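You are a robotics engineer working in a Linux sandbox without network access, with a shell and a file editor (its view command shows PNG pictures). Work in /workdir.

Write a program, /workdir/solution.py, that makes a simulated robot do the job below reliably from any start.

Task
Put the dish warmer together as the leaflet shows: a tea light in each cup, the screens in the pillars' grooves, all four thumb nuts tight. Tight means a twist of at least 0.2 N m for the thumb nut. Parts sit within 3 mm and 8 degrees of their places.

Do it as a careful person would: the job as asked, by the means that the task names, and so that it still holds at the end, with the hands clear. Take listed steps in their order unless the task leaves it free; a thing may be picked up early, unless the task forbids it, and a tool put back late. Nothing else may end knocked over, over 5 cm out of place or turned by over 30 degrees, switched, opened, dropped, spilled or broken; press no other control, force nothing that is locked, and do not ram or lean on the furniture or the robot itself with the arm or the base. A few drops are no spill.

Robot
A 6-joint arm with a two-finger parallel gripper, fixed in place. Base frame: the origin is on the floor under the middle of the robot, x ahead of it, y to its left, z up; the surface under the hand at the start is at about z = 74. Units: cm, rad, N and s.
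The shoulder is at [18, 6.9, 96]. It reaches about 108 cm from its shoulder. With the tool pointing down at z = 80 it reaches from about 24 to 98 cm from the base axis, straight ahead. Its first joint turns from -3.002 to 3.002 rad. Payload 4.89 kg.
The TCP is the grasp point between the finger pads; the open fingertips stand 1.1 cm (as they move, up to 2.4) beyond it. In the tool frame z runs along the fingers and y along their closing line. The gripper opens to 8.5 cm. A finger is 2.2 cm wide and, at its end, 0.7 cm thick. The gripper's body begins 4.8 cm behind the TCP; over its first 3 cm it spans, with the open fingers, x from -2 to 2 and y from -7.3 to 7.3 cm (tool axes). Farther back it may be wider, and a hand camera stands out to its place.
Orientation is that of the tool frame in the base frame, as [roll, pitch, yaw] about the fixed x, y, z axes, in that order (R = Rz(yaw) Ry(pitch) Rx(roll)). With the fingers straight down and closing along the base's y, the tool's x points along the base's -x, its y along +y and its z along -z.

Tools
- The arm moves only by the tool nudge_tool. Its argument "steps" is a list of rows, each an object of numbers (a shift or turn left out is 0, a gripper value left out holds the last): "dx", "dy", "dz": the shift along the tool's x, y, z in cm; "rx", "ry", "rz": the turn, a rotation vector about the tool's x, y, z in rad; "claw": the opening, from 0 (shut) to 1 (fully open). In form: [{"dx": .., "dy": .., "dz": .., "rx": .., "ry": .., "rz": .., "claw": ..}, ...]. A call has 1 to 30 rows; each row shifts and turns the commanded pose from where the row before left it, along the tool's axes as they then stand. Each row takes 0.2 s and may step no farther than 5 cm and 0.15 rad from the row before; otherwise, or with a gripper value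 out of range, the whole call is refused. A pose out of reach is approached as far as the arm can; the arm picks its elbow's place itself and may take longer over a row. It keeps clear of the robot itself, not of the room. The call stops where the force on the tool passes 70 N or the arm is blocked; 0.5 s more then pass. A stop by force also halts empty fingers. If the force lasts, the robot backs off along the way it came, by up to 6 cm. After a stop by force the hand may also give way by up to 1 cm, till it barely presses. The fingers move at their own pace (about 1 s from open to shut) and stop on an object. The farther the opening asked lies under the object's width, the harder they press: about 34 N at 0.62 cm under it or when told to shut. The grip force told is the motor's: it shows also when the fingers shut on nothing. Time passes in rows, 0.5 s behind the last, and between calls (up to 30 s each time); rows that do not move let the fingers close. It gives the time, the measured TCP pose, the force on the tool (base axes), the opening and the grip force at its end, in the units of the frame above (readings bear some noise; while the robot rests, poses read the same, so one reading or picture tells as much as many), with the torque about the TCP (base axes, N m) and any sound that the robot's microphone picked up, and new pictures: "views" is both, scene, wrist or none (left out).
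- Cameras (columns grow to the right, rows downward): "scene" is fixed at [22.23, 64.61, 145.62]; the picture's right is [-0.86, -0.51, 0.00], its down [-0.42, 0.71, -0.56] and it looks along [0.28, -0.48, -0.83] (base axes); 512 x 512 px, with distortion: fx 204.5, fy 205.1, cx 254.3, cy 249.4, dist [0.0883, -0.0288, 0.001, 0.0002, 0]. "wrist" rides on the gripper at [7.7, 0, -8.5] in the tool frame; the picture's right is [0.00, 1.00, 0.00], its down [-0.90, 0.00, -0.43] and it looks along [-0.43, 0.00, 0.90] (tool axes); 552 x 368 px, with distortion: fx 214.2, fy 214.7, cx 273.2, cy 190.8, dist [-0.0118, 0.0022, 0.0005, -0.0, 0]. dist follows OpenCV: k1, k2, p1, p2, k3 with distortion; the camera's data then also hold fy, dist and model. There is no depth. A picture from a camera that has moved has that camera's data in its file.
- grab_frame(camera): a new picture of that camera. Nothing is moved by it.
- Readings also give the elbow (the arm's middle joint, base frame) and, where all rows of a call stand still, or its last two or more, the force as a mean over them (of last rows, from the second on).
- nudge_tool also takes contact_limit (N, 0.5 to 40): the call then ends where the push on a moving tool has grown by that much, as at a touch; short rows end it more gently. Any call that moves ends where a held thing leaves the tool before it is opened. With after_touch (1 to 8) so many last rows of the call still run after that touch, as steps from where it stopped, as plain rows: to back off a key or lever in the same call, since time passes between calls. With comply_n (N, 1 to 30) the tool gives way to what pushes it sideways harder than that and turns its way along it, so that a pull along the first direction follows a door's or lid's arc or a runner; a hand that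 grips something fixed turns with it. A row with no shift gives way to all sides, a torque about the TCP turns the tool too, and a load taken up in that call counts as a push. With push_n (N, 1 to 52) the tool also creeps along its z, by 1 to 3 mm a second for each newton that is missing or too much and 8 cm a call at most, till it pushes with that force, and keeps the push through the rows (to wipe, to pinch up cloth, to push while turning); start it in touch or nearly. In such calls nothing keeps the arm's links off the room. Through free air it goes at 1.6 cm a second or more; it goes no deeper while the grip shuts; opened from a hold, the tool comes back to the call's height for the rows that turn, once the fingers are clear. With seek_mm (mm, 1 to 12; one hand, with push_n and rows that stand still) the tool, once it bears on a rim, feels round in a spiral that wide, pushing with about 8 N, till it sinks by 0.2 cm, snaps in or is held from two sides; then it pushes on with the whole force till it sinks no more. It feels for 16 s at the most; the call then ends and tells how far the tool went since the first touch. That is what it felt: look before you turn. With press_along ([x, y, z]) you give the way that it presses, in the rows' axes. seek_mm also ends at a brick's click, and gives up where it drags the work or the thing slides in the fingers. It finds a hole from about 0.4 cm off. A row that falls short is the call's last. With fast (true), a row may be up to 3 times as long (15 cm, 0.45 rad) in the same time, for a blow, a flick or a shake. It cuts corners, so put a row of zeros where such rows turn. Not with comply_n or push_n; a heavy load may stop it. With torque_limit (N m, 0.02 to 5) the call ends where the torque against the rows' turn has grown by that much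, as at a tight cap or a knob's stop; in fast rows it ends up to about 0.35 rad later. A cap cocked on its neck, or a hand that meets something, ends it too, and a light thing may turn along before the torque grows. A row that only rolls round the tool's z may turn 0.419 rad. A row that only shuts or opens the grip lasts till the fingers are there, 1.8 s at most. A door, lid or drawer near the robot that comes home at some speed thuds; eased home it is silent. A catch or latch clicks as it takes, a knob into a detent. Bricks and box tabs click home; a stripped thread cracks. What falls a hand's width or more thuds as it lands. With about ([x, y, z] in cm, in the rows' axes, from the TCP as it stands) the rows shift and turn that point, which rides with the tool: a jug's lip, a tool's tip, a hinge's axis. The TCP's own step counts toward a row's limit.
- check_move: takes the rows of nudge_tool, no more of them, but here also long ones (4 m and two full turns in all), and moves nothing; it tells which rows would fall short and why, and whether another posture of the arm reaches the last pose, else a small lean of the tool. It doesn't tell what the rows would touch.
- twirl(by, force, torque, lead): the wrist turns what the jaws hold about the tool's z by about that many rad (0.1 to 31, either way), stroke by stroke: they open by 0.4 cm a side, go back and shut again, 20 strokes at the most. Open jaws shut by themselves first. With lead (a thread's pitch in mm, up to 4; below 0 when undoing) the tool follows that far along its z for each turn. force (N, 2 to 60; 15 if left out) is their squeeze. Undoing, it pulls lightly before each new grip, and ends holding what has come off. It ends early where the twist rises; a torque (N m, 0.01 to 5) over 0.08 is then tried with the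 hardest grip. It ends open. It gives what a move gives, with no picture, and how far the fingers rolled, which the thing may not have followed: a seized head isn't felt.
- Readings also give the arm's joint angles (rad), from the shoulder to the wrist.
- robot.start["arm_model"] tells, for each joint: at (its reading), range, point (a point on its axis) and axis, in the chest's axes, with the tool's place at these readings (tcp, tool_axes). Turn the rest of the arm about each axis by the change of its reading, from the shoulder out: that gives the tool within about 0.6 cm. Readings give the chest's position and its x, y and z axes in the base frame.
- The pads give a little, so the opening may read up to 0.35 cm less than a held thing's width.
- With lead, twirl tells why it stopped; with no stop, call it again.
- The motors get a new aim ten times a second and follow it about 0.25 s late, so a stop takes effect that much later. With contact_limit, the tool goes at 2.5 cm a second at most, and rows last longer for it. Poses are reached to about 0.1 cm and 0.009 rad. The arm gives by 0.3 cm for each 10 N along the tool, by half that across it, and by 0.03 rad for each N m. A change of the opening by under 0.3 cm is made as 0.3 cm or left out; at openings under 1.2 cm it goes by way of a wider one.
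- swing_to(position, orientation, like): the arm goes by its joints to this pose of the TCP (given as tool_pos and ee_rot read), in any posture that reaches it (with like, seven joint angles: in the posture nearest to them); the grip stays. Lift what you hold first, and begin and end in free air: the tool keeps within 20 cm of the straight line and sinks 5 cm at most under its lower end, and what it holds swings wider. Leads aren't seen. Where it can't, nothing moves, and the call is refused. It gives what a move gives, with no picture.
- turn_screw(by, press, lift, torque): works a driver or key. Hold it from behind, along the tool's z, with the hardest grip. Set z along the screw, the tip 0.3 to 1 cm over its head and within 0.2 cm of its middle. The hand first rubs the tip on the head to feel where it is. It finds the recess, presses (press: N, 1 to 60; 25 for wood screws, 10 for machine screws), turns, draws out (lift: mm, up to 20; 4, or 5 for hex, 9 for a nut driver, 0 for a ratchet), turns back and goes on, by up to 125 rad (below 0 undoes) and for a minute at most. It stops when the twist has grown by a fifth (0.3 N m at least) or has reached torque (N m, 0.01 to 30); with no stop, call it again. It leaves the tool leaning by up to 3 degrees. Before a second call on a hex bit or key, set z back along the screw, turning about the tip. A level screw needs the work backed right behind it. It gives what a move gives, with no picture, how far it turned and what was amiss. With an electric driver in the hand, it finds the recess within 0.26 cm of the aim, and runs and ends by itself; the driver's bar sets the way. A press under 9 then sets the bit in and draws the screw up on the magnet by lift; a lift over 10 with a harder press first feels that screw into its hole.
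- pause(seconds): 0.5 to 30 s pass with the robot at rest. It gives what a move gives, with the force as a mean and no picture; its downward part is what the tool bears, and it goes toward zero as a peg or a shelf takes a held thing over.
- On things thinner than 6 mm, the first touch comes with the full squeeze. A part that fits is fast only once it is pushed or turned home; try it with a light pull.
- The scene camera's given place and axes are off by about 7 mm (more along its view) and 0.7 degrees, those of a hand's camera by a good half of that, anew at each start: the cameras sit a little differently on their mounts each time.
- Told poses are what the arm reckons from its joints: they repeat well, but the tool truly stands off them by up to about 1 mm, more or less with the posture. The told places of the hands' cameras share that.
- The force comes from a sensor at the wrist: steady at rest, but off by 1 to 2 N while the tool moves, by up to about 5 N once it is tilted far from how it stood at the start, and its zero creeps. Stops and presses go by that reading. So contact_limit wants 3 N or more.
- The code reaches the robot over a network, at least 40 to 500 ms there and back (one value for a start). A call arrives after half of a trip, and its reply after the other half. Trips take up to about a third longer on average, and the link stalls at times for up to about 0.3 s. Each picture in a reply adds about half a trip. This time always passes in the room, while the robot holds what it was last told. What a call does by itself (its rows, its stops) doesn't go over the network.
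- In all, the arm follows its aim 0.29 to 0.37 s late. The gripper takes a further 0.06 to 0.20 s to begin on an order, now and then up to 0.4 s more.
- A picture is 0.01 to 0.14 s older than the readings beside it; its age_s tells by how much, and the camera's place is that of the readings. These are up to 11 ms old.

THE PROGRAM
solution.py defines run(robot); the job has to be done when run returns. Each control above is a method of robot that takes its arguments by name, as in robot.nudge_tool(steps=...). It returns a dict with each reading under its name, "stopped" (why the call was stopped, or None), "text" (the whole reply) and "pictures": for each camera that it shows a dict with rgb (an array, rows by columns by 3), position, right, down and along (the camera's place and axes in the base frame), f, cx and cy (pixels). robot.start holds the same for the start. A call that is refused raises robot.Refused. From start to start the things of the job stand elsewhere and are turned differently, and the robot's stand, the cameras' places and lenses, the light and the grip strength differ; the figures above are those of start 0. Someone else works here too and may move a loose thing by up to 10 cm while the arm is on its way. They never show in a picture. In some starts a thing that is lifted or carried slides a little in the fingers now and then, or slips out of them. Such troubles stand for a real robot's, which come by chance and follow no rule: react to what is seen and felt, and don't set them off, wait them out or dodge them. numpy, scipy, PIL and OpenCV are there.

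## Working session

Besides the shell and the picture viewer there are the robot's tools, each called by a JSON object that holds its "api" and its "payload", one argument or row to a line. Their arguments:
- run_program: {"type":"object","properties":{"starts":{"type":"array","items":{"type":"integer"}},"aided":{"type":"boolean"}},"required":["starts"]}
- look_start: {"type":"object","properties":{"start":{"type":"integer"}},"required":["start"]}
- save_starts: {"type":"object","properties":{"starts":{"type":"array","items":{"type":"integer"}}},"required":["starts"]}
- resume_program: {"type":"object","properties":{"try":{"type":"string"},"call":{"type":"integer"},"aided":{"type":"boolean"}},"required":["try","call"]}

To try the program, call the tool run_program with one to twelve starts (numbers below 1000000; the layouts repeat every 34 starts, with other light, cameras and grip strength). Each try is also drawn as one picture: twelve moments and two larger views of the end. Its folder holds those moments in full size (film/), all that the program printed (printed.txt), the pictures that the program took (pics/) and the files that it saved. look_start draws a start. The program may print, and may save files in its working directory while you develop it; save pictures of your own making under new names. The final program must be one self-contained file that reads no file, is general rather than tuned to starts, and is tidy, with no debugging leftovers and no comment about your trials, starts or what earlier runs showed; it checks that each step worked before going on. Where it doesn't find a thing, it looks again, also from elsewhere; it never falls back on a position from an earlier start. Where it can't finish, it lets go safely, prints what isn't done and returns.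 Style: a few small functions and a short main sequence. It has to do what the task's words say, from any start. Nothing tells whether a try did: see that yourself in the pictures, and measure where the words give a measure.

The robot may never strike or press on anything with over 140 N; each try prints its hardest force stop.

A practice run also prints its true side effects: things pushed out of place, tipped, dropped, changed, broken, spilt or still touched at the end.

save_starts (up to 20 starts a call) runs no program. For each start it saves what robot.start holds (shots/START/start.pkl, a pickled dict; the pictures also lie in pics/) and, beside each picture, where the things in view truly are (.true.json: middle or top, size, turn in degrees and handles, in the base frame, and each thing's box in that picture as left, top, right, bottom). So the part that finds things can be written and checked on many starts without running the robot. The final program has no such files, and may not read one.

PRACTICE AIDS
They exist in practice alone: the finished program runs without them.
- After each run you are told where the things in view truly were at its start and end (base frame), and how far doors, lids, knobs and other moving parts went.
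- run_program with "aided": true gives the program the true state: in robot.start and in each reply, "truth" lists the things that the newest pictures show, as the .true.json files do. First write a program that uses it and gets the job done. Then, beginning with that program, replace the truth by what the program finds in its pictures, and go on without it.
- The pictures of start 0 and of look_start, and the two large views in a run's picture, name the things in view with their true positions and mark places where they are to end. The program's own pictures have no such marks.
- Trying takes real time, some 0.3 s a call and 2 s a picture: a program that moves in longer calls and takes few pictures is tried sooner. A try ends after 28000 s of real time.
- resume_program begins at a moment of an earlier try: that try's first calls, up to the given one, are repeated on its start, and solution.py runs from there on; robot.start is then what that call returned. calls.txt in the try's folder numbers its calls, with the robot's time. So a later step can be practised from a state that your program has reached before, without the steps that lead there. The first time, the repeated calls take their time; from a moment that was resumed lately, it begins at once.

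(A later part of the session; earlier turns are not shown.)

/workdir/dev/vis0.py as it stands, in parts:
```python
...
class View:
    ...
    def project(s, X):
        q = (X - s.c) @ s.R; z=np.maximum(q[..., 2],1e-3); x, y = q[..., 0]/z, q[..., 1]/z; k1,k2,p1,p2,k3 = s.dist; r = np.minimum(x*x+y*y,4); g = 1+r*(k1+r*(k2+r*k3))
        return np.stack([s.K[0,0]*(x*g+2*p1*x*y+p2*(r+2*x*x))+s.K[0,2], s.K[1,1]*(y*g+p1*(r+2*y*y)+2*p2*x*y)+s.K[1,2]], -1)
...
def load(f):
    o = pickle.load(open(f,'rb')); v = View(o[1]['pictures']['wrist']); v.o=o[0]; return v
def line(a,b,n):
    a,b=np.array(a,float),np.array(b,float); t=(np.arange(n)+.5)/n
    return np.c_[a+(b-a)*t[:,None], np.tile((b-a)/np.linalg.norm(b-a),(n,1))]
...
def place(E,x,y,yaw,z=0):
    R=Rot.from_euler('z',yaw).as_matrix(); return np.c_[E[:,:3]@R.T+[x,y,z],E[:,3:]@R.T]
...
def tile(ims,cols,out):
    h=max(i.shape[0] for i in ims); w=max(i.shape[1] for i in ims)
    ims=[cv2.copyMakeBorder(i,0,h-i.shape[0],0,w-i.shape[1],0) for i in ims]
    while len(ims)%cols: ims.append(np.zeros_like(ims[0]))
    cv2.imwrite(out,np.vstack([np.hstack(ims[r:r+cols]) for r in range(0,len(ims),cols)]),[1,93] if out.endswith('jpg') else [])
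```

```bash
cd /workdir && cat > dev/q.py <<'E'
import sys; sys.path.insert(0,'dev')
from vis0 import *
np.set_printoptions(precision=2,suppress=True,linewidth=220)
L=pickle.load(open('runs/006_start0/quant.pkl','rb'))
for k,v in L.items():
    v=np.array(v); print(k)
    R=Rot.from_euler('xyz',v[:,3:6]); rv=(R[0].inv()*R).as_rotvec()
    for j in range(3): print(' '.join('%3d'%round(100*x) for x in v[:,j]-np.array([50,-38,90])[j]))
    if k[0]=='r':
        for j in range(3): print('r',' '.join('%3d'%round(1000*x) for x in rv[:,j]))
ims=[]
for n in ('h0','h1','h2'):
    o,g=pickle.load(open(f'runs/006_start0/{n}.pkl','rb')); v=View(g['pictures']['scene']); R=Rot.from_euler('xyz',o['ee_rot']).as_matrix(); p=np.array(o['tool_pos'])
    a=R[:,1] if n!='h0' and 0 else None
    ax=0 if abs(R[:,1]@(v.c-p))>abs(R[:,0]@(v.c-p)) else 1
    gx,gz=np.meshgrid(np.arange(-14,14,.05),np.arange(-26,4,.05))
    X=p+gx[...,None]*R[:,ax]+gz[...,None]*R[:,2]; uv=v.project(X).astype(np.float32)
    im=cv2.remap(v.rgb,uv[...,0],uv[...,1],cv2.INTER_CUBIC)[:,:,::-1]; im=(255*(im/255.)**.6).astype(np.uint8).copy()
    for k in range(-14,15,2): cv2.line(im,((k+14)*20,0),((k+14)*20,600),(0,255,0) if k==0 else (0,160,160),1) if k%4==0 else 0
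    for k in range(-24,4,4): cv2.line(im,(0,(k+26)*20),(560,(k+26)*20),(0,255,0) if k==0 else (0,160,160),1)
    print(n,ax,R.T@(v.c-p)); ims.append(im)
tile(ims,3,'dev/out/a.jpg')
E
python3 dev/q.py
```

```text
dx
  1   1   1 -10 -10 -10 -13 -13 -13 -22 -22 -22 -22 -22 -22 -37 -37 -36 -37 -36 -36 -44 -44 -44 -44 -44 -61 -61 -61 -61 -61 -61 -68 -68 -68 -73 -73 -73 -81 -82
  0   1   1  -6  -6  -6   4   4   4  -3  -2  -2  -2  -2  -2   0   0   0   0   0   0  -4  -4  -4  -4  -4  -2  -2  -2  -2  -2  -2  -7  -7  -7   2   2   2  -2  -2
 -1  -1  -1  -3  -3  -3   1   0   0   0  -1  -1   0  -1  -1  -1  -2  -1  -2  -1  -1   0   0   0   0   0   0   0   0   0   0   0   1   1   1   1   2   2   1   1
dz
-82 -82 -82 -82 -82 -82 -82 -82 -81 -81 -81 -81 -81 -83 -83 -83 -83 -80 -80 -80 -80 -80 -82 -82 -82 -82 -82 -82 -82 -82 -82 -82 -83 -83 -83 -83 -83 -84 -84 -84
 -2  -2  -2  -4  -4  -4  -4  -4  -1   0  -1   0   0  -2  -2  -2  -2  -1  -1  -1  -1  -1  -4  -4  -4  -4  -4  -2  -2  -2  -2  -2  -1  -1  -1  -1  -1  -2  -2  -2
  1   1   1 -10 -10 -10 -10 -10 -21 -21 -21 -21 -21 -30 -30 -30 -30 -39 -40 -40 -40 -40 -48 -48 -49 -48 -49 -59 -58 -58 -58 -58 -71 -70 -70 -70 -70 -78 -78 -78
dy
-84 -84 -84 -78 -79 -79 -79 -79 -82 -82 -82 -75 -76 -80 -80 -80 -80 -80 -80 -84 -84 -78 -78 -78
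 -2  -2  -2  11  10  10  10  10  18  17  17  24  24  32  32  32  32  32  32  42  41  45  45  45
-78 -78 -78 -77 -78 -78 -78 -78 -78 -79 -79 -77 -77 -78 -78 -78 -78 -78 -78 -78 -78 -76 -76 -76
rx
-78 -78 -78 -78 -78 -80 -80 -80 -80 -80 -80 -80 -80 -80 -78 -79 -80 -80 -80 -80
 45  45  45  45  45  49  49  49  49  49  49  50  50  50  52  51  53  52  52  52
-76 -76 -76 -76 -76 -78 -77 -77 -77 -77 -77 -77 -77 -77 -79 -80 -80 -79 -79 -79
r   0   0   0   0   0  12  12  12  12  12  12  19  19  19  24  24  31  31  31  31
r   0   0   0   0   0   4   4   4   4   4   4  -2  -2  -2   6   6   2   2   2   2
r   0   0   0   0   0   0   0   0   0   0   0   0   0   0   0   0   0   0   0   0
ry
-80 -79 -79 -79 -79 -79 -79 -77 -77 -77 -77 -76 -76 -76 -82 -82 -81 -81 -81 -81
 52  53  53  53  53  53  53  51  51  51  51  51  51  51  44  42  43  43  43  43
-79 -79 -80 -79 -79 -79 -79 -79 -77 -78 -78 -77 -78 -77 -77 -77 -77 -77 -77 -77
r   0   5   5   5   5   5   5   4   4   4   4   7   7   7   0   0   5   5   5   5
r   0   7   7   7   7   7   7  17  16  16  16  24  24  24  28  28  35  35  35  35
r   0   0   0   0   0   0   0  -1  -1  -1  -1  -1  -1  -1  -1  -1  -1  -1  -1  -1
h0 0 [  5.09  26.07 -23.53]
h1 1 [-25.95   5.65 -23.6 ]
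h2 1 [-25.99   5.42 -23.61]
```

View /workdir/dev/out/a.jpg

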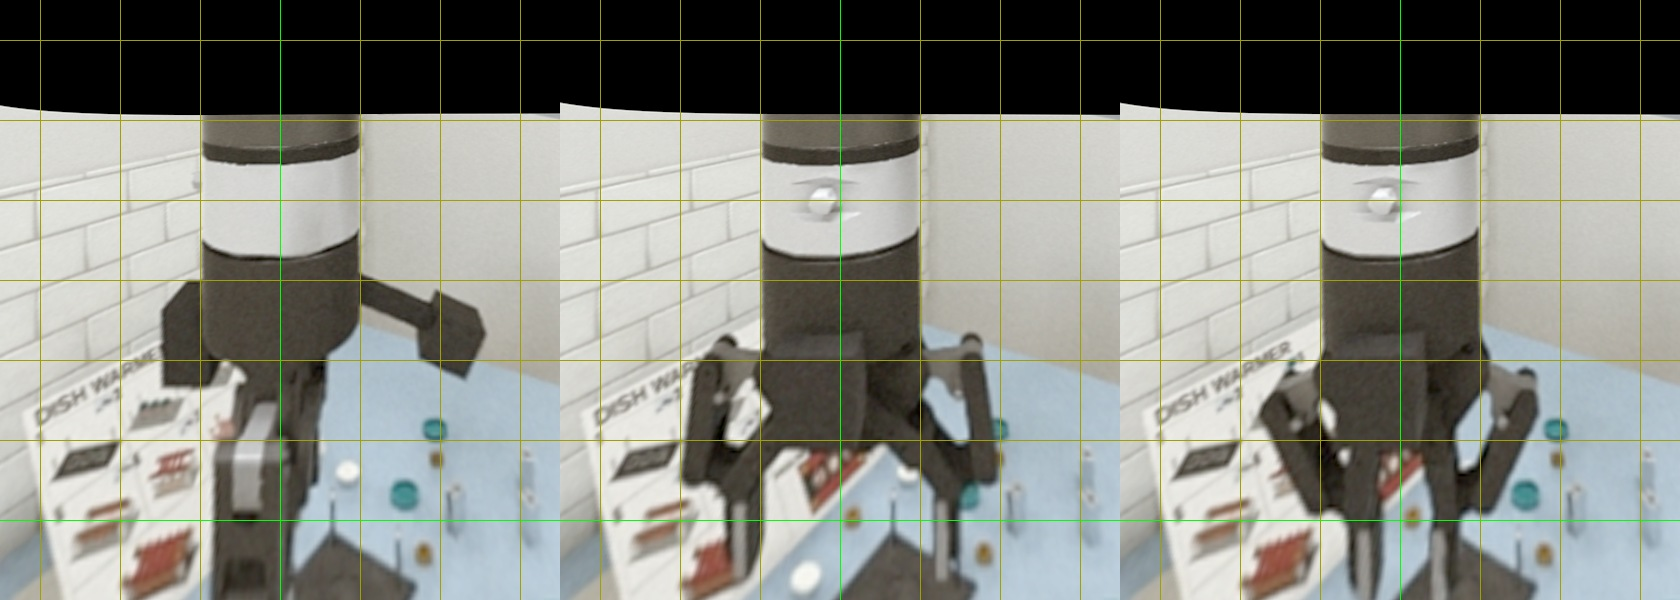

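```bash
mkdir -p /workdir/dev/src && cd /workdir && cat > dev/src/a_geom.py <<'E'
"""Puts the dish warmer together: cups, tea lights, pillars, screens, grate and thumb nuts.

Lengths are in cm and angles in rad. A pose is a 4 x 4 matrix in the robot's base frame. The origin
of a part is the middle of its underside (of a pillar: the middle of the bore), with z up.
"""
import itertools
import math

import cv2
import numpy as np
from scipy.spatial.transform import Rotation

TABLE = 74.0
UP = np.array([0.0, 0.0, 1.0])
SIGNS = list(itertools.product((1, -1), repeat=2))


class Trouble(Exception):
    """A step did not work out; the message tells what was seen or felt."""


# ---------------------------------------------------------------- poses

def pose(place=(0, 0, 0), turn=(0, 0, 0)):
    matrix = np.eye(4)
    matrix[:3, :3] = cv2.Rodrigues(np.array(turn, float))[0]
    matrix[:3, 3] = place
    return matrix


def upright(x, y, z, yaw=0.0):
    return pose((x, y, z), (0, 0, yaw))


def shifted(frame, by):
    return pose(by) @ frame


def raised(frame, by):
    return shifted(frame, by * UP)


def inverse(frame):
    return np.linalg.inv(frame)


def carry(frame, points):
    return np.asarray(points) @ frame[:3, :3].T + frame[:3, 3]


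def turn_of(frame):
    return Rotation.from_matrix(frame[:3, :3]).as_rotvec()


def yaw_of(frame):
    return math.atan2(frame[1, 0], frame[0, 0])


def wrap(angle, period=2 * math.pi):
    return (angle + period / 2) % period - period / 2


def heading(yaw):
    return np.array([math.cos(yaw), math.sin(yaw), 0.0])


def apart(a, b):
    """Level distance between two poses."""
    return math.dist(a[:2, 3], b[:2, 3])


def hand_pose(place, yaw, lean=(0, 0, 0)):
    """The tool pointing down with its camera facing along yaw, the fingertips swung out by lean."""
    return pose(place, np.cross(lean, UP)) @ pose(turn=yaw * UP) @ np.diag([-1.0, 1, -1, 1])


def yaw_and_lean(tool):
    out = tool[:3, 2] * (1, 1, 0)
    lean = out / np.sinc(math.acos(np.clip(-tool[2, 2], -1, 1)) / math.pi)
    level = pose(turn=np.cross(UP, lean)) @ tool
    return math.atan2(-level[1, 0], -level[0, 0]), lean

E
cat > dev/src/b_arm.py <<'E'

# ---------------------------------------------------------------- the arm

SHOULDER = np.array([6.0, 0.0, 96.0])
SIDE_OFFSET, WRIST_LINK, HAND_LENGTH, STRETCH = 13.4, 10.04, 24.18, 81.7
FULL_OPENING = 8.5


def azimuth(place):
    return math.atan2(place[1] - SHOULDER[1], place[0] - SHOULDER[0])


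def posture(tool):
    """First and last joint angle, the reach left over, and the middles of the wrist's housings."""
    wrist = tool[:3, 3] - HAND_LENGTH * tool[:3, 2]
    first = azimuth(wrist) - math.asin(min(1, SIDE_OFFSET / math.dist(wrist[:2], SHOULDER[:2])))
    side = heading(first + math.pi / 2)
    link = np.cross(tool[:3, 2], side)
    link /= np.linalg.norm(link)
    knuckle = wrist - WRIST_LINK * link
    forearm = knuckle - SIDE_OFFSET * side
    last = math.atan2(-link @ tool[:3, 1], -link @ tool[:3, 0])
    return first, -last, STRETCH - math.dist(forearm, SHOULDER), np.array([wrist, knuckle, forearm])


def reachable(*tools, spare=0.6):
    return all(abs(last) < 2.95 and spare < left < 58 for _, last, left, _ in map(posture, tools))


def straight_way(start, goal, step=4.5):
    """Poses from start to goal, turning the way that the last joint's range allows."""
    (yaw, lean), (end_yaw, end_lean) = yaw_and_lean(start), yaw_and_lean(goal)
    (first, last), (end_first, end_last) = posture(start)[:2], posture(goal)[:2]
    swing = end_first - first - end_last + last
    swing += wrap(end_yaw - yaw - swing)
    shift = goal[:3, 3] - start[:3, 3]
    count = math.ceil(max(np.linalg.norm(shift) / step, 0.5,
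                          math.hypot(swing, 1.3 * np.linalg.norm(end_lean - lean)) / 0.135))
    return [hand_pose(start[:3, 3] + s * shift, yaw + s * swing, lean + s * (end_lean - lean))
            for s in np.linspace(0, 1, count + 1)]


def tip_depth(opening):
    """How far the fingertips stand beyond the TCP."""
    return float(np.interp(opening, (2.7, 3.8, 4.8, 6.5, 7.5, 8.5), (2.42, 2.3, 2.14, 1.8, 1.5, 1.11)))


def hand_boxes(opening):
    """Boxes round the fingers, their links, the body and the camera, in the tool frame."""
    half, tip = opening / 2, tip_depth(opening)
    finger = [((-1.1, half, tip - 3.9), (1.1, half + 0.9, tip)),
              ((-1.4, half + 0.3, tip - 4.5), (1.4, half + 1.5, tip - 0.9)),
              ((-1.9, half, -5.5), (1.9, min(half + 4.0, 7.3), tip - 3.6))]
    mirrored = [((lo[0], -hi[1], lo[2]), (hi[0], -lo[1], hi[2])) for lo, hi in finger]
    body = [((-2, -7.3, -9), (2, 7.3, -4.8)), ((-6, -4, -22), (4, 4, -7)), ((4, -2.3, -12), (10.3, 2.3, -7.2))]
    return np.array(finger + mirrored + body)


class Arm:
    """Moves the tool to absolute poses. The robot takes steps from its last aim and does not tell
    that aim, so it is estimated from the readings."""

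    def __init__(self, robot):
        self.robot = robot
        self.read(robot.start)
        self.lose_aim()

    def read(self, reply):
        self.reply = reply
        self.tool = pose(reply["tool_pos"], Rotation.from_euler("xyz", reply["ee_rot"]).as_rotvec())
        self.opening = reply["gripper_width"]
        return reply

    def lose_aim(self):
        self.aim, self.doubt = self.tool.copy(), np.diag([0.06] * 3 + [0.004] * 3) ** 2

    def track_aim(self, goal):
        """One Kalman step: a wrong idea of the aim's turn shows as a miss that grows with the way."""
        spread = np.eye(6)
        spread[:3, 3:] = np.cross(goal[:3, 3] - self.aim[:3, 3], np.eye(3))
        spread[:3, 3:] = -spread[:3, 3:].T
        doubt = spread @ self.doubt @ spread.T + np.diag([0.003] * 3 + [0.0001] * 3) ** 2
        miss = np.r_[self.tool[:3, 3] - goal[:3, 3], turn_of(self.tool @ inverse(goal))]
        if np.linalg.norm(miss[:3]) > 0.7 or np.linalg.norm(miss[3:]) > 0.03:
            return self.lose_aim()
        gain = doubt @ np.linalg.inv(doubt + np.diag([0.04] * 3 + [0.003] * 3) ** 2)
        fix = gain @ miss
        self.aim, self.doubt = pose(turn=fix[3:]) @ goal, doubt - gain @ doubt
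        self.aim[:3, 3] = goal[:3, 3] + fix[:3]

    def move(self, goal, opening=None, step=4.5, look=False, touch=None):
        """Goes straight to goal. With touch (N) it stops at a contact, and tells whether it did."""
        way = straight_way(self.aim, goal, step)
        way += [way[-1]] * (2 if look else 0)
        for i in range(0, len(way) - 1, 30):
            leg = way[i:i + 31]
            rows = [dict(zip(("dx", "dy", "dz", "rx", "ry", "rz"), map(float, [*d[:3, 3], *turn_of(d)])))
                    for d in (inverse(a) @ b for a, b in zip(leg, leg[1:]))]
            if opening is not None:
                rows[0]["claw"] = float(np.clip(opening / FULL_OPENING, 0, 1))
            options = {"contact_limit": touch} if touch else {}
            if look and i + 31 >= len(way):
                options["views"] = "wrist"
            if self.read(self.robot.nudge_tool(steps=rows, **options))["stopped"]:
                return self.stopped(goal, touch)
        if touch:
            self.aim = goal.copy()
        else:
            self.track_aim(goal)
        return False

    def stopped(self, goal, touch):
        why = self.reply["stopped"]
        if not touch or "as much as was asked" not in why:
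            self.lose_aim()
            raise Trouble(why)
        line = goal[:3, 3] - self.aim[:3, 3]
        line /= np.linalg.norm(line)
        self.aim = shifted(self.aim, line * (line @ (self.tool[:3, 3] - self.aim[:3, 3])))
        self.doubt[:3, :3] += np.outer(line, line) * 0.1 ** 2
        return True

    def fingers(self, opening, look=False):
        row = {"claw": float(np.clip(opening / FULL_OPENING, 0, 1))}
        self.read(self.robot.nudge_tool(steps=[row, {"dz": 0.0}], **({"views": "wrist"} if look else {})))

E
cat > dev/hooks.py <<'E'


# ================================================================ development only
import pickle as _pk, time as _time
class Spy:
    def __init__(s, robot):
        s._r = robot; s.start = robot.start; s.Refused = robot.Refused; s.last = robot.start; s.n = 0; s.log = []; s.pics = []
        s._keep(robot.start, 'start', {})
    def _keep(s, o, name, kw):
        if 'tool_pos' in o: s.last = o
        e = {k: v for k, v in o.items() if k not in ('pictures', 'arm_model')}; e.update(n=s.n, call=name, kw=kw)
        if o.get('pictures') and 'wrist' in o['pictures']:
            e['pic'] = {k: v for k, v in o['pictures']['wrist'].items() if k != 'rgb'}
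            e['state'] = {k: s.last[k] for k in ('tool_pos', 'ee_rot', 'gripper_width', 'clock')}
            e['png'] = cv2.imencode('.png', o['pictures']['wrist']['rgb'])[1]
        s.log.append(e)
    def __getattr__(s, name):
        f = getattr(s._r, name)
        def call(**kw):
            o = f(**kw); s.n += 1; s._keep(o, name, kw); return o
        return call
    def dump(s):
        _pk.dump(s.log, open('log.pkl', 'wb'))
SPY = None
_run = run
def run(robot):
    global SPY
    SPY = Spy(robot); t = _time.process_time()
    try:
        _run(SPY)
    finally:
        SPY.dump(); print('cpu', round(_time.process_time() - t, 1))
E
cat > dev/exp1.py <<'E'

def run(robot):
    arm = Arm(robot)
    T = robot.start['truth']
    b = [t for t in T if t['name'] == 'warmer base'][0]['centre']
    az = azimuth(b); r = math.dist(b[:2], SHOULDER[:2])
    def go(g, **kw):
        assert reachable(g), g
        arm.move(g, look=True, **kw)
        print(np.round(arm.tool[:3, 3] - g[:3, 3], 2), np.round(turn_of(arm.tool @ inverse(g)), 3), np.round(posture(arm.tool)[:3], 3), arm.reply['joint angles'])
    def polar(a, rr, z, rel=0, lean=0):
        return hand_pose(SHOULDER * (1, 1, 0) + rr * heading(a) + z * UP, a + rel, lean * heading(a + rel))
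    for da, rr in ((0, r - 18), (-0.5, r - 18), (-0.55, r + 3), (-0.28, r + 5), (0, r + 2), (0.35, r + 5), (0.5, min(r + 12, 85))):
        go(polar(az + da, rr, 101, 0, -0.1))
    c = np.array([b[0], b[1], 0])
    for rel, z, lean, off in ((0, 95, 0, 3), (-1.3, 92, 0, 3), (-2.6, 95, 0, 3), (0, 90, 0.3, -4), (1.3, 92, 0, 3), (2.6, 95, 0, 3)):
        y = az + rel
        go(hand_pose(c + off * heading(y) + z * UP, y, lean * heading(y)))
E
cat dev/src/a_geom.py dev/src/b_arm.py dev/exp1.py dev/hooks.py > solution.py
python3 - <<'E'
import pickle
exec(open('/workdir/dev/src/a_geom.py').read()+open('/workdir/dev/src/b_arm.py').read())
for n in ('leaf2','g1','b2','n1'):
    o,_=pickle.load(open(f'/workdir/runs/004_start0/{n}.pkl','rb'))
    T=pose(o['tool_pos'],Rotation.from_euler('xyz',o['ee_rot']).as_rotvec()); q=o['joint angles']
    print(np.round(posture(T)[:3],3),q, 81.7-math.sqrt(42.5**2+39.2**2+2*42.5*39.2*math.cos(q[3])), np.abs(hand_pose(T[:3,3],*yaw_and_lean(T))-T).max())
print(yaw_and_lean(hand_pose((0,0,0),0.3,(0.5,0,0))),hand_pose((0,0,0),0.,(0.5,0,0)))
d=np.array([1.,2,3]); th=np.array([.1,-.3,.2]); print(np.cross(th,d), np.cross(d,np.eye(3))@th)
E
```

```text
[ 0.144  0.109 24.229] [0.143, 0.431, 0.0, 1.581, 2.717, 1.665, 0.108] 24.17703110201448 2.220446049250313e-16
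[ 0.752 -0.044 23.391] [0.752, 0.658, 0.0, 1.552, 2.211, 1.569, -0.044] 23.343203711132624 1.1102230246251565e-16
[ 0.449  0.453 23.048] [0.449, 0.56, 0.0, 1.541, 2.103, 1.573, 0.454] 23.030104219866693 3.3306690738754696e-16
[ 0.081  0.076 47.086] [0.08, 0.34, 0.0, 2.269, 2.608, 1.576, 0.077] 47.04544786936615 1.1102230246251565e-16
(0.3, array([ 0.5,  0. , -0. ])) [[-0.87758256  0.          0.47942554  0.        ]
 [ 0.          1.          0.          0.        ]
 [-0.47942554  0.         -0.87758256  0.        ]
 [ 0.          0.          0.          1.        ]]
[-1.3 -0.1  0.5] [-1.3 -0.1  0.5]
```

```bash
cd /workdir && sed -i '/spread\[:3, 3:\] = -spread/d' dev/src/b_arm.py && cat dev/src/a_geom.py dev/src/b_arm.py dev/exp1.py dev/hooks.py > solution.py
```

```text
(no output)
```

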